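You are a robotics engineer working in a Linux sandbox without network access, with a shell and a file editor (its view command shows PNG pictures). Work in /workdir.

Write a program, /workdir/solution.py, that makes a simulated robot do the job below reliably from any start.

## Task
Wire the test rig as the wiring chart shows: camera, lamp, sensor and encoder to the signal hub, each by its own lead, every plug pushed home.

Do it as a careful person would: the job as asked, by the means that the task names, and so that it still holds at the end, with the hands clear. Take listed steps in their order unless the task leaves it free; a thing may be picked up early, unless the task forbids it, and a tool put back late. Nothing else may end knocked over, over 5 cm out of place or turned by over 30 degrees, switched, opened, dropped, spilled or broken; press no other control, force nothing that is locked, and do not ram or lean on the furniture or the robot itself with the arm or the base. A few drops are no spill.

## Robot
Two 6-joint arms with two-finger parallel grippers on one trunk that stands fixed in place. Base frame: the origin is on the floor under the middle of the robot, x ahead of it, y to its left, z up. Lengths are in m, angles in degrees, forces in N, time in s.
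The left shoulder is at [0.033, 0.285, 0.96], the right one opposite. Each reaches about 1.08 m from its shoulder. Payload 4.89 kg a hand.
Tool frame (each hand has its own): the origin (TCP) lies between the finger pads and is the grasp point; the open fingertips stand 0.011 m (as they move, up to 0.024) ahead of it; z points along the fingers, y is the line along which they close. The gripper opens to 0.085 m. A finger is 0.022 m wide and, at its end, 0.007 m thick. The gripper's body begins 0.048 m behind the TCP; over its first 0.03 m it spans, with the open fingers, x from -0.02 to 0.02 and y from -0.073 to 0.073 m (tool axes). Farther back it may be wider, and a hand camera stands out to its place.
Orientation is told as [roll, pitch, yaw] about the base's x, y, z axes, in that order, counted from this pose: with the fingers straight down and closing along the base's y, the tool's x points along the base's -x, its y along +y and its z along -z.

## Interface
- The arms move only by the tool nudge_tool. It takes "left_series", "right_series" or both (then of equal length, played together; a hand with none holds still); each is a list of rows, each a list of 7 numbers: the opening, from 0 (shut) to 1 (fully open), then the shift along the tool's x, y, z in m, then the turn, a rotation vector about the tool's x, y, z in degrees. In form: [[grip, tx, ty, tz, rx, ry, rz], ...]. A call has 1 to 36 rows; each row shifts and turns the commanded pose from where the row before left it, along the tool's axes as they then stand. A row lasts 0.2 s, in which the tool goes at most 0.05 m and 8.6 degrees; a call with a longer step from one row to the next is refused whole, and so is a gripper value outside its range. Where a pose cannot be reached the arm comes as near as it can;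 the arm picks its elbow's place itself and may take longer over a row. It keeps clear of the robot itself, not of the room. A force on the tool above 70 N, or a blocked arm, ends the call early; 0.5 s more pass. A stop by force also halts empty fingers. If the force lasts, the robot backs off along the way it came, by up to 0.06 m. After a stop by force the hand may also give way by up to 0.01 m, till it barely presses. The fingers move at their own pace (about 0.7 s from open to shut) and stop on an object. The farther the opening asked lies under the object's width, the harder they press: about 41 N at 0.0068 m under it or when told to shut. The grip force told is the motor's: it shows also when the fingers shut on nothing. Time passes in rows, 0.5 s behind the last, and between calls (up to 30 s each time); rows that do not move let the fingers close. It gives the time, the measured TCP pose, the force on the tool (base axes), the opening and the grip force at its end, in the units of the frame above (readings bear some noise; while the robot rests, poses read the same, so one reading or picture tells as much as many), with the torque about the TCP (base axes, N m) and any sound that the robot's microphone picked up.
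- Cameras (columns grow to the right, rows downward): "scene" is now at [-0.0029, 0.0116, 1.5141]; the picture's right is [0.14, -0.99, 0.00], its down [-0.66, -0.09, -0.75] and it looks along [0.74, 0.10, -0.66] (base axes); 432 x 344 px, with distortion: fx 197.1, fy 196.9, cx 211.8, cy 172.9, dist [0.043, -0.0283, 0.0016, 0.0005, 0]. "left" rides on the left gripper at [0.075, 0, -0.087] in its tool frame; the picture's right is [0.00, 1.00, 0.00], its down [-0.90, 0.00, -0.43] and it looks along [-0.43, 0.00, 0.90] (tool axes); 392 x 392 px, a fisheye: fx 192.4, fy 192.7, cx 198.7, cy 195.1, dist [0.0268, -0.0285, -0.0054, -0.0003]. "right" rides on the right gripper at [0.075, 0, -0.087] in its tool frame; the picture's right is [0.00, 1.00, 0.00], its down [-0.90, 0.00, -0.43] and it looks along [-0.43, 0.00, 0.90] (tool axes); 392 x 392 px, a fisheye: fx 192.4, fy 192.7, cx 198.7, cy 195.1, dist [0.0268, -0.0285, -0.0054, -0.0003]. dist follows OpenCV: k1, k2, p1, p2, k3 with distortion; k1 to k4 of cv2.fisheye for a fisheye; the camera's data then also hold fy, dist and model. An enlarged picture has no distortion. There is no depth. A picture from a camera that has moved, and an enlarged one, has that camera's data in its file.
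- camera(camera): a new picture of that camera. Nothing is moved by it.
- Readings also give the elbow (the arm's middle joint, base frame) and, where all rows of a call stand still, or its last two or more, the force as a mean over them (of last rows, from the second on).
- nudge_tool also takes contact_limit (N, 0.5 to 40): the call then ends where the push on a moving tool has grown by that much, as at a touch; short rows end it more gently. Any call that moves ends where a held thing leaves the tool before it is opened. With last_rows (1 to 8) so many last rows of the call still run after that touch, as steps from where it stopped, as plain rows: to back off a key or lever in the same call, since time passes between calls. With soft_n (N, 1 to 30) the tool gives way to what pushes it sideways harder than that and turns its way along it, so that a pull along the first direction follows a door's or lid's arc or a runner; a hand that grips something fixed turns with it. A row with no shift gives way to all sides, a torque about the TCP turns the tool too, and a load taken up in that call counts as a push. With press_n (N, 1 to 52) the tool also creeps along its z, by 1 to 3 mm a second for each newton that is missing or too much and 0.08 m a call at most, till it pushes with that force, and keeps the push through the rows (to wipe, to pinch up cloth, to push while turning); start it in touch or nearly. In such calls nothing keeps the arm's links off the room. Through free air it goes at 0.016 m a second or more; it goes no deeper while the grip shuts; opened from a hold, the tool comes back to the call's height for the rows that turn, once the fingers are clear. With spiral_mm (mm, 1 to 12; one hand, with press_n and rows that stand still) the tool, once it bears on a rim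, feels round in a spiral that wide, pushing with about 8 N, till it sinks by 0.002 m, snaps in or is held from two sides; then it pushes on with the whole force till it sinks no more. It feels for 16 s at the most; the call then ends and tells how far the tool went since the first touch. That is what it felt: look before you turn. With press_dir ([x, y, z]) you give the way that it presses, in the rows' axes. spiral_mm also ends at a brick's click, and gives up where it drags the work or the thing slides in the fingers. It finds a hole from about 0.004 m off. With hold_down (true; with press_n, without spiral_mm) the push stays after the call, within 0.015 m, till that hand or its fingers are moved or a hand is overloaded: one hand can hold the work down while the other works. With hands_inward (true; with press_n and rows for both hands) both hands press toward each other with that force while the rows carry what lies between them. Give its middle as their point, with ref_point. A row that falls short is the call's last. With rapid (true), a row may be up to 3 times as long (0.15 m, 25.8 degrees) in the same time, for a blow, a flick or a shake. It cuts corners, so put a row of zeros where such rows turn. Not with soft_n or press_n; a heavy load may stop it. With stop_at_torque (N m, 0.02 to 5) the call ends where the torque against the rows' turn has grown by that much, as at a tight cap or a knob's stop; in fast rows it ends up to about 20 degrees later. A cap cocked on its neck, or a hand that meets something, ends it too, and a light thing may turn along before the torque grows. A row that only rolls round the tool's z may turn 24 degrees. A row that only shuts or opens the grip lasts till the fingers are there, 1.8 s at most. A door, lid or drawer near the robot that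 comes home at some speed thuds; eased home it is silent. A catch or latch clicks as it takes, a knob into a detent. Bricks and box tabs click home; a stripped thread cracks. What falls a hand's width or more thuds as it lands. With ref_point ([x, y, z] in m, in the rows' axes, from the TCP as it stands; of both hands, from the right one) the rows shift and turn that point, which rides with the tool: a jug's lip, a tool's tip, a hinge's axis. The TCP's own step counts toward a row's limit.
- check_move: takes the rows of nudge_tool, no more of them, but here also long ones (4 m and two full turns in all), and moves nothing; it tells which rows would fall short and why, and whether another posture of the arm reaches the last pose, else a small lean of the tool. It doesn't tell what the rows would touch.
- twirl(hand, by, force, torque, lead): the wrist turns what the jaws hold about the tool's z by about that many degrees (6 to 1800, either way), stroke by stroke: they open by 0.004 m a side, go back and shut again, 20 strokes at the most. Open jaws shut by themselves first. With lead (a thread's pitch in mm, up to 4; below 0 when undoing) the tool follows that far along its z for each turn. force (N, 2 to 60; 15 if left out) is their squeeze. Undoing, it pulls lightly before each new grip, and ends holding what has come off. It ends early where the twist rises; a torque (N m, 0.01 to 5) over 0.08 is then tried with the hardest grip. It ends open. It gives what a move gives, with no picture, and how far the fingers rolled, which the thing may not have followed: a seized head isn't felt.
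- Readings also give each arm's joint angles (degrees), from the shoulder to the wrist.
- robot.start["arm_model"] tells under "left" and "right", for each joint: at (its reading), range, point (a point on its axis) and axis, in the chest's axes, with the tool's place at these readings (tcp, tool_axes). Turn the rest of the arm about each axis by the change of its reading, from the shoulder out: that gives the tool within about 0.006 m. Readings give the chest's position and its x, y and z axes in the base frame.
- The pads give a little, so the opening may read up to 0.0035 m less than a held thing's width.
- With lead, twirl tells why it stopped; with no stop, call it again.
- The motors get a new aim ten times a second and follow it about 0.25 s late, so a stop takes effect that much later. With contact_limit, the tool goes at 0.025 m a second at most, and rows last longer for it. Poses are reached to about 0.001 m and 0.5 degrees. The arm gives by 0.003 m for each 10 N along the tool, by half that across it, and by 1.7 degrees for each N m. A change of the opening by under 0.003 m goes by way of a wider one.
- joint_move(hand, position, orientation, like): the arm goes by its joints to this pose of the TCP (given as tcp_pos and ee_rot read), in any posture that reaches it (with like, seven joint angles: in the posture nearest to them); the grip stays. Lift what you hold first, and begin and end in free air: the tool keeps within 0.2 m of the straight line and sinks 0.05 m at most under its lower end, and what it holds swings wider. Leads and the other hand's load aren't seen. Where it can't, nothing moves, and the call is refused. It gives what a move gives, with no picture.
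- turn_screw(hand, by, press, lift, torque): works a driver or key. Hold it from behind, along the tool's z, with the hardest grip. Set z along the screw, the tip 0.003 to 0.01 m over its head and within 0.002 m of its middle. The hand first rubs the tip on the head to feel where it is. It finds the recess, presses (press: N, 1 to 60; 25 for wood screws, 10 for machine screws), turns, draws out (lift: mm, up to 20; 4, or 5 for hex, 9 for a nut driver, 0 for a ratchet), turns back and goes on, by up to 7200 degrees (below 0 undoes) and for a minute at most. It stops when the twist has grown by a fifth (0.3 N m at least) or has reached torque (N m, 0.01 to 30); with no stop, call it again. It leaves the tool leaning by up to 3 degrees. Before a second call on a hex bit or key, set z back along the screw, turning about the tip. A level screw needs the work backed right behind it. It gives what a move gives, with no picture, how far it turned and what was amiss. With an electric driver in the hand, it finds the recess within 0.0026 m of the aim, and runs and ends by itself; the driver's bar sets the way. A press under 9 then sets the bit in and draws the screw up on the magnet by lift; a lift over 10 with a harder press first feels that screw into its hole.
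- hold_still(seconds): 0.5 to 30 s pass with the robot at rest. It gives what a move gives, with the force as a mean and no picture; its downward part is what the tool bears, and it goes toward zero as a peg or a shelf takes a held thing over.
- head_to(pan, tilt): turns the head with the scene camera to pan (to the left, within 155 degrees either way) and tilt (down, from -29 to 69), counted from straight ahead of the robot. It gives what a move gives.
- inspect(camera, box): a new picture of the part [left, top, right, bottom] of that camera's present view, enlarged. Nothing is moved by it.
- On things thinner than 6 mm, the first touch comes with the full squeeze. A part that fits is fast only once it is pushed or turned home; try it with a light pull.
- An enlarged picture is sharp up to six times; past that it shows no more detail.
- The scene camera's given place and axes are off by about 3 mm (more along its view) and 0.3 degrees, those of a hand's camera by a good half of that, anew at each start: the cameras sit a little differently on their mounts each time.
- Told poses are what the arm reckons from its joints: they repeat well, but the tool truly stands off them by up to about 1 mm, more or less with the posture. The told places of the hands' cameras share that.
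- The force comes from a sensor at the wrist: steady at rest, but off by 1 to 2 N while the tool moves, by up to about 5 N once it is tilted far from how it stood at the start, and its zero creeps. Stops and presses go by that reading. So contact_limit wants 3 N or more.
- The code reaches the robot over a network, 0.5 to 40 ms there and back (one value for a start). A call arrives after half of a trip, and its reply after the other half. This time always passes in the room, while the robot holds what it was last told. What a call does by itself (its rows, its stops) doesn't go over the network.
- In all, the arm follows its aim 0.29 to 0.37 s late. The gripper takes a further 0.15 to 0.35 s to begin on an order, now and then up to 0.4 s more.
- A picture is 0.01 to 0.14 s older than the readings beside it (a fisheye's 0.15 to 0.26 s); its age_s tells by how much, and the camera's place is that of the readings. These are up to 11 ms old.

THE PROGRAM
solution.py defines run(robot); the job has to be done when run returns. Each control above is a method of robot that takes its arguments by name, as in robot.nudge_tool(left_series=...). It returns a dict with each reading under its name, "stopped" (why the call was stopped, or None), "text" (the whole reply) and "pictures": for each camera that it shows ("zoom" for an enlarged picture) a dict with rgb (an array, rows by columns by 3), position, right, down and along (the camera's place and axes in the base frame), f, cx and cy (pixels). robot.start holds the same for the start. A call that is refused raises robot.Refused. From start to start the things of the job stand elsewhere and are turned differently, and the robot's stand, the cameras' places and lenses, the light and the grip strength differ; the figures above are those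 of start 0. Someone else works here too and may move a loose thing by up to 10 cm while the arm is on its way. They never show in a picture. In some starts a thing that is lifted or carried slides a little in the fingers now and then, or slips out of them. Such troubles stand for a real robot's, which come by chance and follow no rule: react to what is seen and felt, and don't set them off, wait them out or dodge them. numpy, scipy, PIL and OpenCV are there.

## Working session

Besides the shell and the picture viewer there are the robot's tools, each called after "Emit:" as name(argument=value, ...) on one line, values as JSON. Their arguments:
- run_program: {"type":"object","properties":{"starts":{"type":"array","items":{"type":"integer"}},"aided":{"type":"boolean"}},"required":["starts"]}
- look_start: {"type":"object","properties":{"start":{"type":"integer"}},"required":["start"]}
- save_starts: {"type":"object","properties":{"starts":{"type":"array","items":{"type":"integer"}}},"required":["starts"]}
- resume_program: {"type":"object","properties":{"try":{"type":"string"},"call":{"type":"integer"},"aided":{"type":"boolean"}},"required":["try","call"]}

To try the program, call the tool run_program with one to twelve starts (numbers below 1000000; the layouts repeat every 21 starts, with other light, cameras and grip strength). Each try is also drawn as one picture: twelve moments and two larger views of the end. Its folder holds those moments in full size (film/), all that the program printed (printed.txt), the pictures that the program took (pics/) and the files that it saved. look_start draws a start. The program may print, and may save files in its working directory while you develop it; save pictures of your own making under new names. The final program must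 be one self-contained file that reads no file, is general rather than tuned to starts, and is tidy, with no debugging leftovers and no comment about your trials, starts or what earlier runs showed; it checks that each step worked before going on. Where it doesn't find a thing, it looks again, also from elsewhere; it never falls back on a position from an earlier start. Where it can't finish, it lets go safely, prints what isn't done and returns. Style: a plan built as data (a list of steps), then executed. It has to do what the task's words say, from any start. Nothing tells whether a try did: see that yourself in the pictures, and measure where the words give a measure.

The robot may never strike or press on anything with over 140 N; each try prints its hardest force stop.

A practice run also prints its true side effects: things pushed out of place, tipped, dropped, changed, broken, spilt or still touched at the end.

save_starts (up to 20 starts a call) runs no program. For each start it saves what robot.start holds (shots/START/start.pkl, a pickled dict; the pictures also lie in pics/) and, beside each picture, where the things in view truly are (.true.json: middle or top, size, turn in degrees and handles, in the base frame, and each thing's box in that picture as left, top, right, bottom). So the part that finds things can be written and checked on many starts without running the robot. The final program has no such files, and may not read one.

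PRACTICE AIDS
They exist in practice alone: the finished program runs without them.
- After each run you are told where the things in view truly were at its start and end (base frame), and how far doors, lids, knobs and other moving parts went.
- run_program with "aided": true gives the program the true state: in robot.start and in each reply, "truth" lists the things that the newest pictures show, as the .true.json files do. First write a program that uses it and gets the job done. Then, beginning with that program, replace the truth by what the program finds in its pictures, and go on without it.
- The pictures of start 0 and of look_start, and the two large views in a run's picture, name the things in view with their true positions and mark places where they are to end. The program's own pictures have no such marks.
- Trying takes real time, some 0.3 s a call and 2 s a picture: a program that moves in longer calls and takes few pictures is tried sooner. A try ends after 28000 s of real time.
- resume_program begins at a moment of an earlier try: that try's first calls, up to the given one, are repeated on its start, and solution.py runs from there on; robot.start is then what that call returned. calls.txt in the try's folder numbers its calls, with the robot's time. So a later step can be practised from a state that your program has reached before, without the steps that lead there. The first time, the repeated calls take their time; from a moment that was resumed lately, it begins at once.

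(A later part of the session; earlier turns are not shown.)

```bash
cd /workdir && ls && wc -l src/*.py dev/debug.py && cat build.sh && cat src/a_head.py src/b_view.py src/c_rig.py
```

```text
__pycache__
build.sh
dev
pics
runs
shots
solution.py
src
start0
  122 src/a_head.py
  120 src/b_view.py
  125 src/c_rig.py
  218 src/d_plug.py
  175 src/e_arm.py
  206 src/f_plan.py
  341 src/g_job.py
   83 dev/debug.py
 1390 total
#!/bin/sh
cd /workdir
cat src/[a-z]_*.py > solution.py
[ "$1" = final ] || cat dev/debug.py >> solution.py
python3 -m py_compile solution.py && wc -l solution.py
"""Wires a test rig as its chart shows.

The head camera finds the sockets, reads the chart and maps the leads. Each lead is then
connected by short plans (lists of steps) that are made from the newest map: a plug that
can be gripped goes to a free socket of its lead; one that is covered, cramped or out of
reach is first moved to a clear spot. The hand cameras guide every grip and every push.

Places are in the rig's frame: its origin lies on the bench under the middle of the row of
sockets, with x into their faces, y to the left and z up. Lengths are in m, angles in degrees.
"""
from collections import namedtuple
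from functools import cached_property
from itertools import product

import cv2
import numpy as np
from scipy.optimize import least_squares, linear_sum_assignment
from scipy.spatial.transform import Rotation

HANDS = {"left": 1, "right": -1}
HUES = {"red": 0, "yellow": 48, "green": 135, "blue": 220}
LABELS = {colour: number for number, colour in enumerate(HUES, 1)}
AHEAD, LEFT, UP = np.eye(3)

# Sizes of the parts. A plug's frame lies in the middle of its body, x toward the pin.
PLUG_HALF = np.array([0.015, 0.0075, 0.0075])
PLUG_EDGE_RADIUS = 0.003
SLEEVE_END = -0.027
SLEEVE_RADII = (0.0031, 0.005)
PIN_LENGTH = 0.010
CABLE_RADIUS = 0.002
CABLE_LENGTH = 0.415
RING_RADIUS = 0.011
HOLE_RADIUS = 0.00325
PORT_PITCH = 0.050
SOCKET_HEIGHT = 0.030

# Blocks that the arms keep out of, as lowest and highest corner: the boxes, what stands on
# them, the chart, and the room beyond the ends of the bench.
KEEP_OUT = np.array([[[0.0, -0.305, -1.0], [1.0, 0.305, 0.062]],
                     [[0.053, -0.305, -1.0], [1.0, 0.305, 0.15]],
                     [[0.18, -0.305, -1.0], [1.0, 0.305, 0.29]],
                     [[-1.0, 0.455, -1.0], [1.0, 1.0, 0.18]],
                     [[-1.0, 0.525, -1.0], [1.0, 1.0, 0.45]],
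                     [[-1.0, -1.0, -1.0], [1.0, -0.525, 0.45]]])


class Setback(Exception):
    """A step did not work; the scene has to be looked at again."""


def unit(vector):
    return vector / np.linalg.norm(vector, axis=-1, keepdims=True)


def distance(a, b):
    return np.linalg.norm(a - b, axis=-1)


def level(yaw):
    """The level direction that lies yaw degrees to the left of x."""
    return np.array([np.cos(np.radians(yaw)), np.sin(np.radians(yaw)), 0.0])


def heading(vector):
    return float(np.degrees(np.arctan2(vector[1], vector[0])))


def wrap(angle):
    return (angle + 180.0) % 360.0 - 180.0


def turned(roll=0.0, pitch=0.0, yaw=0.0):
    return Rotation.from_euler("xyz", [roll, pitch, yaw], degrees=True).as_matrix()


def at_height(point, height):
    return np.array([point[0], point[1], height])


def grid(corner, across, down, columns, rows):
    """Points of a flat raster, rows by columns by 3."""
    u, v = np.meshgrid(np.arange(columns), np.arange(rows))
    return corner + u[..., None] * across + v[..., None] * down


def patch(xs, ys, height):
    """A level raster between two bounds in x and two in y, with a point to each mm."""
    columns, rows = (int(round(1000 * (high - low))) + 1 for low, high in (xs, ys))
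    return grid(np.array([xs[0], ys[0], height]), 0.001 * AHEAD, 0.001 * LEFT, columns, rows)


class Pose(namedtuple("Pose", "at axes")):
    """A place and three axes (the columns of a matrix)."""

    def world(self, points):
        return np.asarray(points) @ self.axes.T + self.at

    def local(self, points):
        return (np.asarray(points) - self.at) @ self.axes

    def then(self, other):
        return Pose(self.world(other.at), self.axes @ other.axes)

    def inverse(self):
        return Pose(-self.at @ self.axes, self.axes.T)

    def shifted(self, by):
        return Pose(self.at + by, self.axes)

    @property
    def ahead(self):
        return self.axes[:, 0]

    @property
    def yaw(self):
        return heading(self.ahead)


BASE = Pose(np.zeros(3), np.eye(3))


# ---------------------------------------------------------------- pictures

class View:
    """A picture with the camera that took it, placed in a given frame."""

    def __init__(self, picture, frame=BASE):
        self.rgb = np.asarray(picture["rgb"])
        axes = np.stack([picture[key] for key in ("right", "down", "along")], 1)
        self.pose = frame.inverse().then(Pose(np.array(picture["position"], float), axes))
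        self.focal = np.array([picture["f"], picture.get("fy", picture["f"])])
        self.centre = np.array([picture["cx"], picture["cy"]])
        self.fisheye = picture.get("model") == "fisheye"
        self.size = np.array(self.rgb.shape[1::-1])

    def project(self, points):
        """Pixels of points: exact in enlarged pictures, good enough to aim in wide ones."""
        local = self.pose.local(points)
        if self.fisheye:
            off_axis = np.maximum(np.linalg.norm(local[..., :2], axis=-1, keepdims=True), 1e-9)
            flat = local[..., :2] * np.arctan2(off_axis, local[..., 2:]) / off_axis
        else:
            flat = local[..., :2] / np.maximum(local[..., 2:], 1e-6)
        return flat * self.focal + self.centre

    def box_round(self, point, radius):
        """The part of the picture to enlarge so as to see this far to either side of a point."""
        half = np.minimum(self.focal[0] * radius / distance(point, self.pose.at) / self.size[0], 0.45) * self.size
        middle = np.clip(self.project(point), half + 1, self.size - half - 1)
        return [int(round(edge)) for edge in (*(middle - half), *(middle + half))]

    def rays(self, pixels):
        flat = (np.asarray(pixels) - self.centre) / self.focal
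        return unit(np.concatenate([flat, np.ones_like(flat[..., :1])], -1) @ self.pose.axes.T)

    def onto(self, points, plane_point, normal):
        """Slides points along their lines of sight onto a plane."""
        sight = np.asarray(points) - self.pose.at
        return self.pose.at + sight * ((plane_point - self.pose.at) @ normal / (sight @ normal))[..., None]

    def margin(self, points):
        """How many pixels inside the picture each point lies."""
        pixels = self.project(points)
        return np.minimum(pixels, self.size - 1 - pixels).min(-1)

    def sample(self, image, points, mode=cv2.INTER_LINEAR):
        pixels = self.project(points).astype(np.float32)
        return cv2.remap(image, pixels[..., 0], pixels[..., 1], mode)

    def seen_at(self, points):
        """The lead colours that show at a raster of points."""
        return self.sample(self.labels, points, cv2.INTER_NEAREST)

    @cached_property
    def grey(self):
        return self.rgb.astype(np.float32).mean(2)

    @cached_property
    def hsv(self):
        """Hue, saturation and value, with the colour cast of the grey parts taken out."""
        rgb = self.rgb.astype(np.float32)
        high, low = rgb.max(2), rgb.min(2)
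        greys = rgb[(high - low < 0.3 * high) & (high > 50)]
        if len(greys) > 500:
            rgb = rgb / np.median(greys / greys.mean(1, keepdims=True), 0).astype(np.float32)
        return cv2.split(cv2.cvtColor(cv2.GaussianBlur(rgb, (0, 0), 0.6), cv2.COLOR_RGB2HSV))

    @cached_property
    def chroma(self):
        return self.hsv[1] * self.hsv[2]

    @cached_property
    def labels(self):
        """Each pixel's lead colour: a value of LABELS, else 0."""
        hue, saturation, _ = self.hsv
        nearby = cv2.dilate(self.chroma, np.ones((5, 5), np.uint8))
        coloured = (saturation > 0.3) & (self.chroma > np.maximum(20, 0.4 * nearby))
        labels = np.zeros(hue.shape, np.uint8)
        for colour, middle in HUES.items():
            labels[coloured & (np.abs(wrap(hue - middle)) < 24)] = LABELS[colour]
        return labels


def mosaic(views, layer, points, mode=cv2.INTER_LINEAR):
    """Samples a layer at a raster of points, each from the picture that shows it best."""
    best = np.argmax([view.margin(points) for view in views], 0)
    return np.choose(best, [view.sample(getattr(view, layer), points, mode) for view in views])


def peaks(score, threshold, spacing):
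    """Local maxima as (value, column, row), best first, to a fraction of a pixel."""
    size = 2 * int(spacing) + 1
    tops = (score > threshold) & (score >= cv2.dilate(score, np.ones((size, size), np.uint8)))
    found = []
    for row, column in np.argwhere(tops[1:-1, 1:-1]) + 1:
        lines = score[row, column - 1:column + 2], score[row - 1:row + 2, column]
        shift = [0.5 * (a - c) / min(a - 2 * b + c, -1e-9) for a, b, c in lines]
        found.append((float(score[row, column]), column + shift[0], row + shift[1]))
    return sorted(found, reverse=True)


def ring_match(image, pixel, radius):
    """How well each spot of a head-on picture matches a socket's ring, out to a radius."""
    half = int(round(radius / pixel))
    out = pixel * np.hypot(*np.mgrid[-half:half + 1, -half:half + 1])
    ring = np.clip(np.minimum(out - HOLE_RADIUS, RING_RADIUS - out) / pixel + 0.5, 0, 1)
    ring = cv2.GaussianBlur(ring.astype(np.float32), (0, 0), 0.7)
    return np.pad(cv2.matchTemplate(image, ring, cv2.TM_CCOEFF_NORMED), half)


def spot_ring(view, expected, reach, radius):
    """Where a ring shows on the faces within reach of its expected place, or None."""
    pixel = 0.0004
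    half = int((reach + radius) / pixel) + 2
    across, down = -pixel * LEFT, -pixel * UP
    corner = expected - half * (across + down)
    image = view.sample(view.grey, grid(corner, across, down, 2 * half + 1, 2 * half + 1))
    found = peaks(ring_match(image, pixel, radius), 0.7, 10)
    return corner + found[0][1] * across + found[0][2] * down if found else None


# ---------------------------------------------------------------- the rig and its chart

Link = namedtuple("Link", "colour device port")


def rings_in(views, middle):
    """The longest row of rings in head camera pictures, from the left, on an upright plane through a point."""
    pixel = 0.001
    across, down = -pixel * LEFT, -pixel * UP
    corner = middle - 500 * across - 250 * down
    image = mosaic(views, "grey", grid(corner, across, down, 1000, 500))
    score = np.max([ring_match(image, pixel * scale, 0.0135) for scale in (0.75, 0.87, 1.0, 1.15, 1.3)], 0)
    rings = np.array([corner + u * across + v * down for _, u, v in peaks(score, 0.68, 12)[:30]])
    row = []
    for first in range(len(rings)):
        for second in range(first):
            along = unit(rings[first] - rings[second])
            near = np.linalg.norm(np.cross(rings - rings[first], along), axis=1) < 0.003
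            if abs(along[2]) < 0.3 and near.sum() > len(row):
                row = list(rings[near])
    return np.array(sorted(row, key=lambda ring: -ring[1]))


class Rig:
    """The row of sockets. The hub's four ports stand closest together, and their pitch gives the scale."""

    def __init__(self, view, rings):
        sight = view.onto(rings, rings.mean(0), UP) - view.pose.at
        gaps = distance(sight[1:], sight[:-1])
        first = int(np.argmin([gaps[k:k + 3].sum() for k in range(len(gaps) - 2)]))
        places = view.pose.at + sight * 3 * PORT_PITCH / gaps[first:first + 3].sum()
        slope = np.polyfit(places[:, 1], places[:, 0], 1)[0]
        self.frame = Pose(places.mean(0) - SOCKET_HEIGHT * UP, turned(yaw=-np.degrees(np.arctan(slope))))
        self.sockets = self.frame.local(places) * LEFT + SOCKET_HEIGHT * UP
        self.ports = list(range(first, first + 4))
        self.devices = [k for k in range(len(places)) if k not in self.ports]

    def seat(self, socket):
        """The pose of a plug that is home in a socket."""
        return BASE.shifted(self.sockets[socket] - PLUG_HALF[0] * AHEAD)

    def label(self, views, socket):
        """The lettering over a socket, as an ink picture."""
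        pixel = 0.0005
        half = 0.015 if socket in self.ports else 0.033
        points = grid(self.sockets[socket] + [0.0, half, 0.0315], -pixel * LEFT, -pixel * UP, int(2 * half / pixel), 39)
        view = max(views, key=lambda view: view.margin(self.sockets[socket]))
        return view.sample(view.grey, points, cv2.INTER_CUBIC)

    def offset_in(self, view):
        """By how much the row stands off its expected pose in a hand camera's picture, or None."""
        pairs = [(socket, spot_ring(view, socket, 0.018, 0.0135)) for socket in self.sockets if view.margin(socket) > 25]
        pairs = [(socket, ring) for socket, ring in pairs if ring is not None]
        if len(pairs) < 4:
            return None
        sockets, rings = np.array(pairs).transpose(1, 0, 2)

        def offset(change):
            return Pose(0.01 * change[:3], turned(yaw=0.4 * change[3]))

        def misfit(change):
            return np.append((view.project(offset(change).world(sockets)) - view.project(rings)) / 0.4, change)

        fit = least_squares(misfit, np.zeros(4), loss="soft_l1")
        return offset(fit.x) if np.median(np.abs(fit.fun)) < 2.5 else None


def ink_mask(ink):
    low, high = np.percentile(ink, [30, 99])
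    return ink >= low + 0.45 * (high - low)


def lettering(ink):
    """Lettering cut to its bounds and brought to one size, for comparing."""
    rows, columns = np.nonzero(ink_mask(ink))
    cut = ink[rows.min():rows.max() + 1, columns.min():columns.max() + 1]
    shape = cv2.GaussianBlur(cv2.resize(cut, (64, 20), interpolation=cv2.INTER_LINEAR), (0, 0), 1.0).ravel()
    return (shape - shape.mean()) / (shape.std() * np.sqrt(shape.size) + 1e-9)


def last_letter(ink):
    columns = np.flatnonzero(ink_mask(ink).any(0))
    breaks = np.flatnonzero(np.diff(columns) > 2)
    first = columns[breaks[-1] + 1] if len(breaks) else columns[0]
    return ink[:, max(first - 2, 0):columns[-1] + 3]


def pair_up(printed, labels):
    """For each piece of lettering the label that reads the same, or None if one is in doubt."""
    likeness = np.array([[lettering(a) @ lettering(b) for b in labels] for a in printed])
    rows, columns = linear_sum_assignment(-likeness)
    return columns if likeness[rows, columns].min() > 0.45 else None


def read_chart(view, middle, rig, rig_views):
    """The chart's rows from the top, or None. A row reads: device, coloured lead, hub port."""
    pixel = 0.0005
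    across, down = -pixel * LEFT, -pixel * UP
    points = grid(middle - 600 * across - 450 * down, across, down, 1200, 900)
    grey = view.sample(view.grey, points, cv2.INTER_CUBIC)
    colours = view.seen_at(points)
    bright = (grey > 0.6 * np.percentile(grey, 98)).astype(np.uint8)
    bright = cv2.morphologyEx(bright, cv2.MORPH_OPEN, np.ones((7, 7), np.uint8))
    outlines = cv2.findContours(bright, cv2.RETR_EXTERNAL, cv2.CHAIN_APPROX_SIMPLE)[0]
    rows = []
    for colour, label in LABELS.items():
        _, _, boxes, middles = cv2.connectedComponentsWithStats((colours == label).astype(np.uint8))
        for (left, _, width, height, _), (column, row) in zip(boxes[1:], middles[1:]):
            boards = [o for o in outlines if cv2.pointPolygonTest(o, (float(column), float(row)), False) > 0]
            if width > max(120, 5 * height) and boards:
                edge, _, span, _ = cv2.boundingRect(boards[0])
                ink = -grey[int(row - 0.115 * width):int(row + 0.07 * width)]
                words = ink[:, edge + 10:left - 6], ink[:, left + width + 6:edge + span - 10]
                if all(word.size for word in words):
                    rows.append((row, colour, *words))
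    rows.sort(key=lambda row: row[0])
    if len({row[1] for row in rows}) != len(rig.devices) or len(rows) != len(rig.devices):
        return None
    devices = pair_up([row[2] for row in rows], [rig.label(rig_views, k) for k in rig.devices])
    ports = pair_up([last_letter(row[3]) for row in rows], [rig.label(rig_views, k) for k in rig.ports])
    if devices is None or ports is None:
        return None
    return [Link(row[1], rig.devices[d], rig.ports[p]) for row, d, p in zip(rows, devices, ports)]
```

```bash
cd /workdir && cat src/d_plug.py src/e_arm.py
```

```text
# ---------------------------------------------------------------- plugs and leads

EDGE_SHADE = 0.0001  # by this much a plug's colour ends short of its true outline
PLUG_TOP = patch((-0.012, 0.012), (-0.005, 0.005), PLUG_HALF[2])


def plug_distance(points):
    """Signed distance from points in a plug's frame to its body and sleeve."""
    beyond = np.abs(points) - (PLUG_HALF - PLUG_EDGE_RADIUS)
    body = np.linalg.norm(np.maximum(beyond, 0), axis=-1) + np.minimum(beyond.max(-1), 0) - PLUG_EDGE_RADIUS
    x = points[..., 0]
    side = np.hypot(points[..., 1], points[..., 2]) - np.interp(x, [SLEEVE_END, -PLUG_HALF[0]], SLEEVE_RADII)
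    return np.minimum(body, np.maximum(side, np.maximum(SLEEVE_END - x, x)))


def passing(view, rays, plug):
    """How far each line of sight passes outside a plug (below 0: through it), and where, in its frame."""
    origin, rays = plug.local(view.pose.at), rays @ plug.axes
    depths = -(rays @ origin)[:, None] + np.arange(-0.029, 0.0205, 0.001)
    points = origin + depths[..., None] * rays[:, None]
    gaps = plug_distance(points)
    return gaps.min(1) + EDGE_SHADE, points[np.arange(len(rays)), gaps.argmin(1)]


def outline(view, colour):
    """Points on the rim of a colour, each moved to where the colour falls off most steeply."""
    mask = (view.labels == LABELS[colour]).astype(np.uint8)
    rims = cv2.findContours(mask, cv2.RETR_LIST, cv2.CHAIN_APPROX_NONE)[0]
    rims = [rim[:, 0] for rim in rims if len(rim) > 12]
    if not rims:
        return np.zeros((0, 2))
    points = np.concatenate(rims)
    smooth = cv2.GaussianBlur(mask.astype(np.float32), (0, 0), 1.5)
    outward = -np.stack(np.gradient(smooth)[::-1], -1)[points[:, 1], points[:, 0]]
    outward = unit(outward + 1e-9)
    steps = np.arange(-4, 4.1, 0.5)
    probes = (points[:, None] + steps[:, None] * outward[:, None]).astype(np.float32)
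    fall = np.maximum(-np.diff(cv2.remap(view.chroma, probes[..., 0], probes[..., 1], cv2.INTER_LINEAR)), 0)
    fall = np.maximum(fall - 0.5 * fall.max(1, keepdims=True), 0) + 1e-9
    points = points + outward * (fall @ (steps[1:] - 0.25) / fall.sum(1))[:, None]
    return points[np.minimum(points, view.size - 1 - points).min(1) > 3]


Fit = namedtuple("Fit", "pose filled covered matched")


def fit_plug(view, colour, guesses, slack, gripped=False):
    """Fits a plug's shape to its outline in a picture, beginning from each of the guesses; the first is favoured.

    slack tells how far the plug may differ from a guess: three shifts and three turns, in its
    own frame. The result tells which share of its top shows the colour, which share shows
    another lead, and how many m of outline agree with it. The sides of a gripped plug lie
    in the shade of the pads and are left out.
    """
    rim = view.rays(outline(view, colour))
    rim = rim[np.linalg.norm(np.cross(guesses[0].at - view.pose.at, rim), axis=1) < 0.05]
    pixel = distance(guesses[0].at, view.pose.at) / view.focal[0]
    noise = max(0.5 * pixel, 0.00012)

    def varied(guess, change):
        change = change * slack
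        return guess.then(Pose(change[:3], turned(*change[3:])))

    def near(plug, width):
        off, where = passing(view, rim, plug)
        usable = where[:, 0] > SLEEVE_END + 0.001
        if gripped:
            usable &= (np.abs(where[:, 1]) < 0.006) | (where[:, 0] < -PLUG_HALF[0])
        return rim[usable & (np.abs(off) < width)]

    def misfit(change, guess, rays, width):
        off = passing(view, rays, varied(guess, change))[0]
        return np.concatenate([off / np.hypot(1, off / width) / noise * np.sqrt(25 / len(rays)), change])

    fits = []
    for guess in guesses:
        change = np.zeros(6)
        for width in 1.5 * noise + np.array([0.003, 0.001, 0.0]):
            rays = near(varied(guess, change), 3 * width)
            if len(rays) >= 20:
                change = least_squares(misfit, change, args=(guess, rays[::len(rays) // 110 + 1], width),
                                       max_nfev=12, ftol=1e-3).x
        pose = varied(guess, change)
        shown = view.seen_at(pose.world(PLUG_TOP))
        filled = (shown == LABELS[colour]).mean()
        fits.append(Fit(pose, filled, (shown > 0).mean() - filled, pixel * len(near(pose, 2.5 * noise))))
    return max(fits, key=lambda fit: fit.matched * (fit.filled + fit.covered) * (1.4 if fit is fits[0] else 1.0))


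def fit_cable(view, colour, guess):
    """The pose of a lying cable near a guess (x along it), or None."""
    lines = []
    for turn in range(-30, 31, 3):
        pose = guess.then(Pose(np.zeros(3), turned(yaw=turn)))
        shown = view.seen_at(pose.world(patch((-0.012, 0.012), (-0.014, 0.014), 0.0))) == LABELS[colour]
        profile = np.convolve(shown.mean(1), [-0.1, -0.1, 0.0, 0.3, 0.4, 0.3, 0.0, -0.1, -0.1], "same")
        lines += [(value - 0.005 * abs(row - 14), turn, 0.001 * (row - 14)) for row, value in enumerate(profile)]
    value, turn, shift = max(lines)
    return guess.then(Pose(shift * level(turn + 90), turned(yaw=turn))) if value > 0.65 else None


def plug_stencil(yaw, shear, pixel, half):
    """Weights that match a lying plug in a map; shear is how far the map shifts a point per m of height."""
    axes = turned(yaw=yaw)

    def shape(xs, radii, height):
        corners = np.array([[x, side * r, top * r * height] for x, r in zip(xs, radii)
                            for side in (-1, 1) for top in (-1, 1)]) @ axes.T
        flat = (corners[:, :2] + corners[:, 2:] * shear) / pixel + half
        mask = np.zeros((2 * half + 1,) * 2, np.uint8)
        cv2.fillConvexPoly(mask, cv2.convexHull(np.round(flat * 16).astype(np.int32)), 1, shift=4)
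        return mask > 0

    body = shape((-0.0143, 0.0143), (0.0068, 0.0068), 0.9)
    sleeve = shape((SLEEVE_END, -0.015), (0.0035, 0.005), 0.4) & ~body
    cable = shape((-0.045, SLEEVE_END), (0.005, 0.003), 1.0)
    around = shape((-0.021, 0.027), (0.0105, 0.0105), 1.0) & ~(body | sleeve | cable)
    return ((body + 2.0 * sleeve) / (body.sum() + 2.0 * sleeve.sum()) - 0.8 * around / around.sum()).astype(np.float32)


class Bench:
    """What lies on the bench, from pictures taken at one place.

    For each link, plugged tells the plug's pose for each socket that holds one, and loose
    lists the poses of its other plugs. Maps have columns along x and rows along y.
    """

    RASTER = patch((-0.36, 0.04), (-0.47, 0.47), CABLE_RADIUS)

    def __init__(self, views, rig, links):
        self.views = views
        self.map = self.seen_at(self.RASTER)
        self.front = self.front_edge()
        self.plugged, self.loose = {}, {}
        for link in links:
            ends = {socket: self.plug_at(link.colour, rig.seat(socket)) for socket in (link.port, link.device)}
            self.plugged[link] = {socket: plug for socket, plug in ends.items() if plug}
            self.loose[link] = self.loose_plugs(link.colour, list(self.plugged[link].values()))

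    def seen_at(self, points):
        return mosaic(self.views, "labels", points, cv2.INTER_NEAREST)

    def lookup(self, image, points):
        """The values of a map at points."""
        cells = np.round(1000 * (np.asarray(points) - self.RASTER[0, 0])).astype(int)
        return image[np.clip(cells[..., 1], 0, image.shape[0] - 1), np.clip(cells[..., 0], 0, image.shape[1] - 1)]

    def front_edge(self):
        """The x at which the bench's top ends."""
        points = patch((-0.36, -0.1), (-0.25, 0.25), 0.0)
        profile = np.median(mosaic(self.views, "grey", points), 0)
        drops = np.flatnonzero(profile[:-6] < 0.87 * profile[6:])
        return points[0, drops[-1] if len(drops) else 0, 0]

    def room(self, ignored=None):
        """A map of how far each spot is from the leads, but for the one of the ignored colour."""
        taken = (self.map > 0) & (self.map != LABELS.get(ignored)) & (self.RASTER[..., 0] > self.front)
        return 0.001 * cv2.distanceTransform((~taken).astype(np.uint8), cv2.DIST_L2, 5)

    def plug_at(self, colour, seat):
        """The pose of a plug that sits in a socket, home or not, or None."""
        view = max(self.views, key=lambda view: view.margin(seat.at))
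        if (view.seen_at(seat.world(PLUG_TOP - 0.004 * AHEAD)) == LABELS[colour]).mean() < 0.25:
            return None
        fit = fit_plug(view, colour, [seat], [0.005, 0.001, 0.0002, 1, 1, 2])
        x, y, _ = seat.local(fit.pose.at)
        inside = x > -PIN_LENGTH - 0.001 and abs(y) < 0.004 and abs(fit.pose.yaw) < 12
        return fit.pose if inside and fit.filled > 0.4 and fit.filled + fit.covered > 0.7 else None

    def loose_plugs(self, colour, plugged):
        """The poses of a colour's plugs that lie on the bench, the clearest first."""
        if len(plugged) == 2:
            return []
        raster = self.RASTER + (PLUG_HALF[2] - CABLE_RADIUS) * UP
        shown = self.seen_at(raster) * (raster[..., 0] > self.front - 0.02)
        own = (shown == LABELS[colour]).astype(np.float32)
        evidence = np.pad(own + 0.5 * ((shown > 0) - own), 60)
        eye = self.views[0].pose.at
        found = []
        for _, column, row in peaks(cv2.GaussianBlur(own, (0, 0), 5), 0.5, 9)[:8]:
            column, row = int(round(column)), int(round(row))
            spot = raster[row, column]
            shear = (spot - eye)[:2] / (eye - spot)[2]
            window = evidence[row + 8:row + 113, column + 8:column + 113]
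            options = []
            for yaw in range(-180, 180, 8):
                score = cv2.matchTemplate(window, plug_stencil(yaw, shear, 0.001, 38), cv2.TM_CCORR)
                _, value, _, (u, v) = cv2.minMaxLoc(score)
                options.append((value, yaw, u - 14, v - 14))
            value, yaw, u, v = max(options)
            found.append((value, Pose(spot + 0.001 * np.array([u, v, 0]), turned(yaw=yaw))))
        known = [self.views[0].onto(plug.at, raster[0, 0], UP) for plug in plugged]
        plugs = []
        for value, plug in sorted(found, key=lambda item: -item[0]):
            if value > 0.55 and self.front < plug.at[0] < 0 and all(distance(plug.at, at) > 0.014 for at in known):
                plugs.append(plug)
                known.append(plug.at)
        return plugs[:2 - len(plugged)]

    def trace(self, colour, plug, others):
        """Follows the cable from a plug until it ends or meets one of the others: poses 5 mm apart."""
        own = self.map == LABELS[colour]
        strength = cv2.GaussianBlur(np.where(own, 1.0, 0.4 * (self.map > 0)).astype(np.float32), (0, 0), 1.5)
        point, *ends = [self.views[0].onto(end.world(SLEEVE_END * AHEAD), CABLE_RADIUS * UP, UP)
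                        for end in (plug, *others)]
        yaw, turns, course = plug.yaw + 180, np.arange(-40, 41, 4), []
        while len(course) < CABLE_LENGTH / 0.005 + 8 and all(distance(point, end) > 0.008 for end in ends):
            ways = np.array([level(yaw + turn) for turn in turns])
            scores = self.lookup(strength, point + ways[:, None] * np.arange(0.002, 0.015, 0.001)[:, None]).mean(1)
            best = int(np.argmax(scores - 0.002 * np.abs(turns)))
            if scores[best] < 0.2:
                break
            yaw += turns[best]
            point = point + 0.005 * ways[best]
            course.append(Pose(point, turned(yaw=yaw)))
        return course


# ---------------------------------------------------------------- the robot

FINGERS_DOWN = np.diag([-1.0, 1.0, -1.0])
FULL_OPENING = 0.085
FINGER_LENGTH = 0.0235
FINGER_HALF_WIDTH = 0.011
FINGER_THICKNESS = 0.007


class Stance(namedtuple("Stance", "at yaw tilt")):
    """A place of the TCP, with the fingers leaning by tilt toward the heading yaw."""

    @property
    def pose(self):
        return Pose(self.at, turned(0.0, -self.tilt, self.yaw) @ FINGERS_DOWN)

    @property
    def tip_height(self):
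        """The height of the lowest corner of the fingertips."""
        tilt = np.radians(self.tilt)
        return self.at[2] - FINGER_LENGTH * np.cos(tilt) - FINGER_HALF_WIDTH * abs(np.sin(tilt))

    def shifted(self, by):
        return self._replace(at=self.at + by)

    def lifted_to(self, tip_height):
        return self.shifted((tip_height - self.tip_height) * UP)


def gripper_hull(opening):
    """Points on the outside of a gripper that is nearly shut, in its tool frame."""
    depths = [-0.25, -0.10, -0.09, -0.07, -0.02, -0.012, FINGER_LENGTH]
    widths = [0.04, 0.037, 0.02, 0.019, 0.013, 0.011, FINGER_HALF_WIDTH]
    spans = np.array([0.025, 0.025, 0.045, 0.052, 0.03, 0.013, FINGER_THICKNESS]) + opening / 2
    points = []
    for z in np.concatenate([np.arange(FINGER_LENGTH, -0.03, -0.005), np.arange(-0.03, -0.25, -0.02)]):
        x, y = np.interp(z, depths, widths), np.interp(z, depths, spans)
        points += product((-x, 0.0, x), (-y, -opening / 2, opening / 2, y), [z])
    points += product((-0.055, 0.095), (-0.02, 0.02), (-0.08, -0.12))
    return np.array(points)


def block_clearance(points):
    """How far points stay from the blocks that the arms keep out of."""
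    points = np.asarray(points)[:, None]
    return np.maximum(KEEP_OUT[:, 0] - points, points - KEEP_OUT[:, 1]).max(-1).min()


class Body:
    """The robot's controls, with its newest readings."""

    def __init__(self, robot):
        self.robot = robot
        self.readings = dict(robot.start)

    def call(self, control, **arguments):
        try:
            reply = getattr(self.robot, control)(**arguments)
        except self.robot.Refused as refusal:
            raise Setback(f"{control} was refused: {refusal}") from refusal
        self.readings.update(reply)
        return reply

    def enlarged(self, camera, box):
        return self.call("inspect", camera=camera, box=box)["pictures"]["zoom"]


class Head:
    def __init__(self, body):
        self.body = body
        self.wide = View(body.readings["pictures"]["scene"])

    def turn_to(self, point):
        sight = point - self.wide.pose.at
        self.body.call("head_to", pan=heading(sight), tilt=float(np.degrees(np.arcsin(-unit(sight)[2]))))
        self.body.call("hold_still", seconds=0.5)
        self.wide = View(self.body.call("camera", camera="scene")["pictures"]["scene"])

    def pictures(self, frame, points, radius):
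        return [self.body.enlarged("scene", self.wide.box_round(frame.world(point), radius)) for point in points]


class Arm:
    """One arm. frame is the rig's pose as its own camera sees it, and floor the height at which it feels the bench."""

    def __init__(self, body, name):
        self.body, self.name, self.side = body, name, HANDS[name]
        self.frame = BASE
        self.floor = 0.0
        self.opening = FULL_OPENING
        self.wide = View(body.readings["pictures"][name], self.pose)
        model = body.readings["arm_model"][name]
        joints, axes, tcp = np.array(model["point"]), np.array(model["axis"]), np.array(model["tcp"])
        self.shoulder = joints[0] + body.readings["chest position"]
        self.wrist_step = abs((joints[6] - joints[5]) @ axes[5])
        self.hand_length = abs((tcp - joints[5]) @ axes[6])
        self.wrist_offset = (joints[6] - joints[0]) @ axes[1]
        self.length = sum(np.linalg.norm(np.cross(joints[a] - joints[b], axes[1])) for a, b in ((1, 3), (3, 4)))

    def reading(self, name):
        return self.body.readings[f"{self.name}_{name}"]

    @property
    def pose(self):
        in_base = Pose(np.array(self.reading("tcp_pos")), turned(*self.reading("ee_rot")) @ FINGERS_DOWN)
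        return self.frame.inverse().then(in_base)

    @property
    def stance(self):
        pose = self.pose
        return Stance(pose.at, self.unwound(heading(pose.axes[:, 1]) - 90), -np.degrees(np.arcsin(pose.axes[2, 0])))

    def unwound(self, yaw):
        """A heading, counted so that the way to any other stays within the wrist's range."""
        return wrap(yaw + 20 * self.side) - 20 * self.side

    def reach_left(self, stance):
        """By how many m the arm could stretch farther than to a stance; below 0 if it is no place for the arm."""
        pose, shoulder = stance.pose, self.frame.local(self.shoulder)
        wrist = pose.at - self.hand_length * pose.axes[:, 2] - shoulder
        swing = heading(wrist) - np.degrees(np.arcsin(np.clip(self.wrist_offset / np.hypot(*wrist[:2]), -1, 1)))
        sideways = level(swing + 90)
        forearm_end = wrist - self.wrist_offset * sideways - self.wrist_step * unit(np.cross(pose.axes[:, 2], sideways))
        if abs(self.unwound(stance.yaw) - swing) > 160 or block_clearance([shoulder + forearm_end]) < 0.06:
            return -1.0
        return self.length - np.linalg.norm(forearm_end)

    def nudge(self, rows, **options):
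        grip = self.opening / FULL_OPENING
        return self.body.call("nudge_tool", **{f"{self.name}_series": [[grip, *map(float, row)] for row in rows]},
                              **options)

    def rows_through(self, stances, pace):
        """Rows from the measured pose through the stances, each at most pace long."""
        pose, start, rows = self.pose, self.stance, []
        for goal in stances:
            goal = goal._replace(yaw=self.unwound(goal.yaw))
            turn = np.hypot(goal.yaw - start.yaw, goal.tilt - start.tilt)
            count = max(1, int(np.ceil(max(distance(goal.at, start.at) / pace, turn / 7.5))))
            for share in np.arange(1, count + 1) / count:
                after = Stance(*(a + share * (b - a) for a, b in zip(start, goal))).pose
                step = pose.inverse().then(after)
                rows.append([*step.at, *Rotation.from_matrix(step.axes).as_rotvec(degrees=True)])
                pose = after
            start = goal
        return rows

    def move(self, *stances, pace=0.045, settle=False):
        """Goes through free air; settle waits at the end, so that a picture shows the hand at rest."""
        for way in (stances, stances[-1:]):
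            rows = self.rows_through(way, pace) + [np.zeros(6)] * (2 if settle else 0)
            for first in range(0, len(rows), 36):
                stopped = self.nudge(rows[first:first + 36])["stopped"]
                if stopped:
                    raise Setback(f"the {self.name} arm was {stopped}")
            if distance(self.pose.at, stances[-1].at) < 0.006:
                return
        if distance(self.pose.at, stances[-1].at) > 0.015:
            raise Setback(f"the {self.name} arm fell short")

    def feel(self, *stances, limit=5.0, pace=0.005):
        """Goes slowly until the push on the tool has grown by the limit; gives the reply."""
        return self.nudge(self.rows_through(stances, pace)[:36], contact_limit=limit)

    def grip(self, opening):
        """Opens or shuts the fingers; gives the gap at which they end."""
        self.opening = opening
        self.nudge([np.zeros(6)])
        return self.reading("finger_gap")

    def look(self, point, radius):
        box = self.wide.box_round(self.pose.local(point), radius)
        return View(self.body.enlarged(self.name, box), self.frame)
```

```bash
cd /workdir && cat src/f_plan.py
```

```text
# ---------------------------------------------------------------- choosing what to do

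PLUG_OPENING = 0.025
CABLE_OPENING = 0.016
HULLS = {opening: gripper_hull(opening) for opening in (PLUG_OPENING, CABLE_OPENING)}
TILTS = (20, 10, 0, 30)
LOW_TIPS = 0.0015
TIPS_OVER_CABLE = 0.0048
SPARE_REACH = 0.018

# A way to take hold of a lead. spot is the pose of the plug or of the bit of cable that is gripped.
# ends tells where the plugs that come along will lie, in the spot's frame, once it is laid down
# again, and hang how high it has to be lifted for them to hang free. slack is the length of cable
# to the other end.
Hold = namedtuple("Hold", "cost arm spot stance opening ends hang slack")


def plug_stance(plug, tilt, tip_height=LOW_TIPS):
    """The stance with the pads on a plug's body, and the fingertips that high over its underside."""
    stance = Stance(plug.at, plug.yaw, tilt).lifted_to(plug.at[2] - PLUG_HALF[2] + tip_height)
    return stance.shifted(-(0.002 + (stance.at - plug.at)[2] * np.tan(np.radians(tilt))) * level(plug.yaw))


def flanks(inner, outer, half_length, height):
    """Rasters to both sides of a frame's x axis."""
    strip = patch((-half_length, half_length), (inner, outer), height)
    return np.concatenate([strip, strip * [1, -1, 1]])


def strain(spare_reach):
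    """The cost of working near the end of an arm's reach."""
    return 12 * max(0.0, 0.05 - spare_reach)


def cheapest(options):
    return min(options, key=lambda option: option[0], default=None)


class Planner:
    """Weighs the ways to get on with one lead, from one look at the bench."""

    def __init__(self, rig, arms, bench, link, failures):
        self.rig, self.arms, self.bench, self.failures = rig, arms, bench, failures
        self.colour, self.label = link.colour, LABELS[link.colour]
        self.plugged, self.loose = bench.plugged[link], bench.loose[link]
        self.free = [socket for socket in (link.port, link.device) if socket not in self.plugged]
        self.anchor = next((plug.world(SLEEVE_END * AHEAD) for plug in self.plugged.values()), None)
        self.all_plugs = [plug for other in bench.loose for plug in (*bench.plugged[other].values(), *bench.loose[other])]
        self.fixed_labels = [LABELS[other.colour] for other, plugs in bench.plugged.items() if other != link and plugs]

    def course_from(self, plug):
        return self.bench.trace(self.colour, plug, [end for end in (*self.loose, *self.plugged.values()) if end is not plug])

    def is_trapped(self):
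        """Whether a lead that is plugged in crosses this one."""
        across = patch((0.0, 0.0), (-0.003, 0.003), 0.0)
        return any(np.isin(self.bench.seen_at(spot.world(across)), self.fixed_labels).any()
                   for plug in self.loose for spot in self.course_from(plug))

    def is_clear(self, stance, opening, held=None):
        """Whether the gripper stays off the rig and off all plugs but the one that it holds."""
        points = stance.pose.world(HULLS[opening])
        near = [plug for plug in self.all_plugs if plug is not held and distance(plug.at, stance.at) < 0.1]
        return block_clearance(points) > 0.003 and all(plug_distance(plug.local(points)).min() > 0.002 for plug in near)

    def reach_left_at(self, socket, arm, tilt):
        return arm.reach_left(plug_stance(self.rig.seat(socket), tilt).shifted(0.01 * AHEAD))

    def doubt(self, spot, opening):
        """The cost of holding a spot where such a hold has failed before."""
        return sum(2.0 for at, tried in self.failures if tried == opening and distance(at, spot.at) < 0.02)

    def plug_holds(self):
        for plug in self.loose:
            over = self.bench.seen_at(plug.world(patch((-0.013, 0.022), (-0.004, 0.004), PLUG_HALF[2])))
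            if np.mean((over > 0) & (over != self.label)) > 0.06:
                continue
            beside = self.bench.seen_at(plug.world(flanks(0.008, 0.022, 0.015, CABLE_RADIUS - PLUG_HALF[2])))
            crowded = np.mean((beside > 0) & (beside != self.label)) > 0.02
            for arm, (rank, tilt) in product(self.arms, enumerate(TILTS)):
                stance = plug_stance(plug, tilt)
                spare = arm.reach_left(stance)
                if spare > SPARE_REACH and self.is_clear(stance, PLUG_OPENING, plug):
                    cost = 0.2 * rank + crowded * (0.3 + 0.03 * tilt) + strain(spare) + self.doubt(plug, PLUG_OPENING)
                    yield Hold(cost, arm, plug, stance, PLUG_OPENING, [BASE], 0.0, CABLE_LENGTH)

    def cable_grips(self, plug):
        """Holds on bare bits of the cable, without ends; their slack is the length of cable to the given plug."""
        course = self.course_from(plug)
        in_the_air = plug.at[2] - PLUG_HALF[2]
        for step in range(3 + int(in_the_air / 0.0015), len(course) - 1):
            spot = Pose(course[step].at, turned(yaw=heading(course[step + 1].at - course[step - 1].at)))
            beside = self.bench.seen_at(spot.world(flanks(0.005, 0.018, 0.014, 0.0)))
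            under = self.bench.seen_at(spot.world(patch((-0.012, 0.012), (-0.003, 0.003), 0.0)))
            stray = np.mean(beside > 0) + np.mean((under > 0) & (under != self.label))
            if step % 2 == 0 or spot.at[0] < self.bench.front + 0.003 or stray > 0.08:
                continue
            for arm, turn in product(self.arms, (0, 180)):
                grip = spot.then(Pose(np.zeros(3), turned(yaw=turn)))
                stance = Stance(grip.at, grip.yaw, 0).lifted_to(LOW_TIPS)
                if arm.reach_left(stance) > SPARE_REACH and self.is_clear(stance, CABLE_OPENING):
                    cost = 10 * stray + abs(wrap(grip.yaw)) / 900 + self.doubt(grip, CABLE_OPENING)
                    yield Hold(cost, arm, grip, stance, CABLE_OPENING, [], 0.0, 0.005 * (step + 1) - in_the_air)

    @staticmethod
    def hanging(hold, plugs, lengths):
        """A cable hold from which plugs hang on these lengths of cable."""
        way = heading(hold.spot.local(np.mean([plug.at for plug in plugs], 0)))
        ends = [Pose(0.9 * (length - SLEEVE_END) * level(way), turned(yaw=way)) for length in lengths]
        return hold._replace(ends=ends, hang=max(lengths) - SLEEVE_END + 0.025, slack=CABLE_LENGTH - lengths[0])

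    def neck_holds(self):
        """Holds on the cable close behind a loose plug."""
        for plug in self.loose:
            for hold in self.cable_grips(plug):
                if hold.slack < 0.16:
                    yield self.hanging(hold, [plug], [hold.slack])._replace(cost=hold.cost + 15 * hold.slack)

    def middle_holds(self):
        """Holds by which the whole lead can be lifted."""
        for plug in self.loose:
            for hold in self.cable_grips(plug):
                off_middle = abs(hold.slack - CABLE_LENGTH / 2)
                if off_middle < 0.14:
                    lengths = [hold.slack, CABLE_LENGTH - hold.slack]
                    yield self.hanging(hold, self.loose, lengths)._replace(cost=hold.cost + 15 * off_middle)

    def best_connection(self):
        """The cheapest way for a plug to go straight into a socket: cost, hold and socket; or None."""
        options = []
        for hold, socket in product(self.plug_holds(), self.free):
            spare = self.reach_left_at(socket, hold.arm, hold.stance.tilt)
            if spare > SPARE_REACH:
                cost = hold.cost + strain(spare) + distance(hold.spot.at, self.rig.sockets[socket])
                for other, rest in product(self.loose, self.free):
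                    if other is not hold.spot and rest != socket:
                        crossed = hold.spot.local(other.at)[1] * (self.rig.sockets[rest] - self.rig.sockets[socket])[1] < 0
                        cost += 0.6 * crossed
                options.append((cost, hold, socket))
        return cheapest(options)

    def places(self, hold):
        """Poses to which a held spot could be laid, with their costs, the best first."""
        room = self.bench.room(self.colour if len(hold.ends) == 2 else None)
        goal = self.rig.sockets[self.free].mean(0) - 0.1 * AHEAD
        farthest = max(hold.ends, key=lambda end: end.at @ end.at)
        scatter = 0.02 + 0.1 * hold.hang
        nearest_x, farthest_x = -0.045 - scatter, self.bench.front + 0.035 + scatter
        xs, ys = np.arange(nearest_x, farthest_x, -0.012), np.arange(-0.3, 0.301, 0.015)
        landings = np.array(list(product(xs, ys, [hold.spot.at[2]])))
        options = []
        for pin in range(-105, 106, 15):
            axes = turned(yaw=pin - farthest.yaw)
            spots = landings - axes @ farthest.at
            ends = np.array([spots + axes @ end.at + along * level(pin) for end in hold.ends for along in (-0.015, 0.015)])
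            crowding = 1 - np.minimum(self.bench.lookup(room, ends).min(0) / (scatter + 0.015), 1)
            costs = 3 * crowding + 3 * distance(landings, goal) + abs(pin) / 200
            fine = (spots[:, 0] > farthest_x) & (spots[:, 0] < -0.05)
            if self.anchor is not None:
                fine &= distance(spots, self.anchor) < hold.slack - 0.07
                fine &= distance(landings + hold.hang * UP, self.anchor) < hold.slack - 0.04
            options += [(cost, Pose(spot, axes)) for cost, spot in zip(costs[fine], spots[fine])]
        return sorted(options, key=lambda option: option[0])

    def suits(self, hold, place):
        """Whether the arm can lay its hold down at a place, and the plugs can go on from there."""
        stance = Stance(place.world(hold.spot.local(hold.stance.at)), place.yaw, hold.stance.tilt)
        ends = [place.then(end) for end in hold.ends]
        over_ends = [stance.shifted(end.at - place.at + (hold.hang + 0.02) * UP) for end in ends]
        return (all(hold.arm.reach_left(passed) > SPARE_REACH for passed in (stance, *over_ends))
                and self.is_clear(stance, hold.opening, hold.spot)
                and all(any(min(self.reach_left_at(socket, arm, 20), arm.reach_left(plug_stance(end, 20)) - 0.02) > SPARE_REACH
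                            for arm in self.arms for end in ends) for socket in self.free))

    def best_move(self, holds):
        """The cheapest way to lay the lead somewhere better by one of the holds: cost, hold and place; or None."""
        options = []
        for hold in sorted(holds, key=lambda hold: hold.cost)[:24]:
            liftable = self.anchor is None or distance(hold.spot.at + hold.hang * UP, self.anchor) < hold.slack - 0.02
            if liftable and len(options) < 4:
                found = next(((cost, place) for cost, place in self.places(hold)[:600] if self.suits(hold, place)), None)
                if found:
                    options.append((hold.cost + found[0], hold, found[1]))
        return cheapest(options)

    def best_haul(self):
        """The cheapest way to draw in a lead by its plugged end: cost, hold and the stances to pass; or None."""
        options = []
        for plug in self.plugged.values():
            for hold, side in product(self.cable_grips(plug), (1, -1)):
                radius = min(hold.slack, CABLE_LENGTH / 2) - 0.012
                pivot = np.array([-0.06, self.anchor[1], self.anchor[2] + FINGER_LENGTH])
                way = [Stance(pivot + radius * (side * np.sin(angle) * LEFT + np.cos(angle) * UP), hold.stance.yaw, 0)
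                       for angle in np.radians((0, 30, 60, 90))]
                down = way[-1].shifted(-0.015 * AHEAD).lifted_to(0.008)
                if all(hold.arm.reach_left(stance) > SPARE_REACH and self.is_clear(stance, CABLE_OPENING)
                       for stance in (*way, down)):
                    crowding = 1 - min(self.bench.lookup(self.room, down.at - 0.05 * AHEAD) / 0.05, 1)
                    options.append((hold.cost + crowding + 15 * abs(hold.slack - CABLE_LENGTH / 2), hold, [*way, down]))
        return cheapest(options)

    @cached_property
    def room(self):
        return self.bench.room(self.colour)
```

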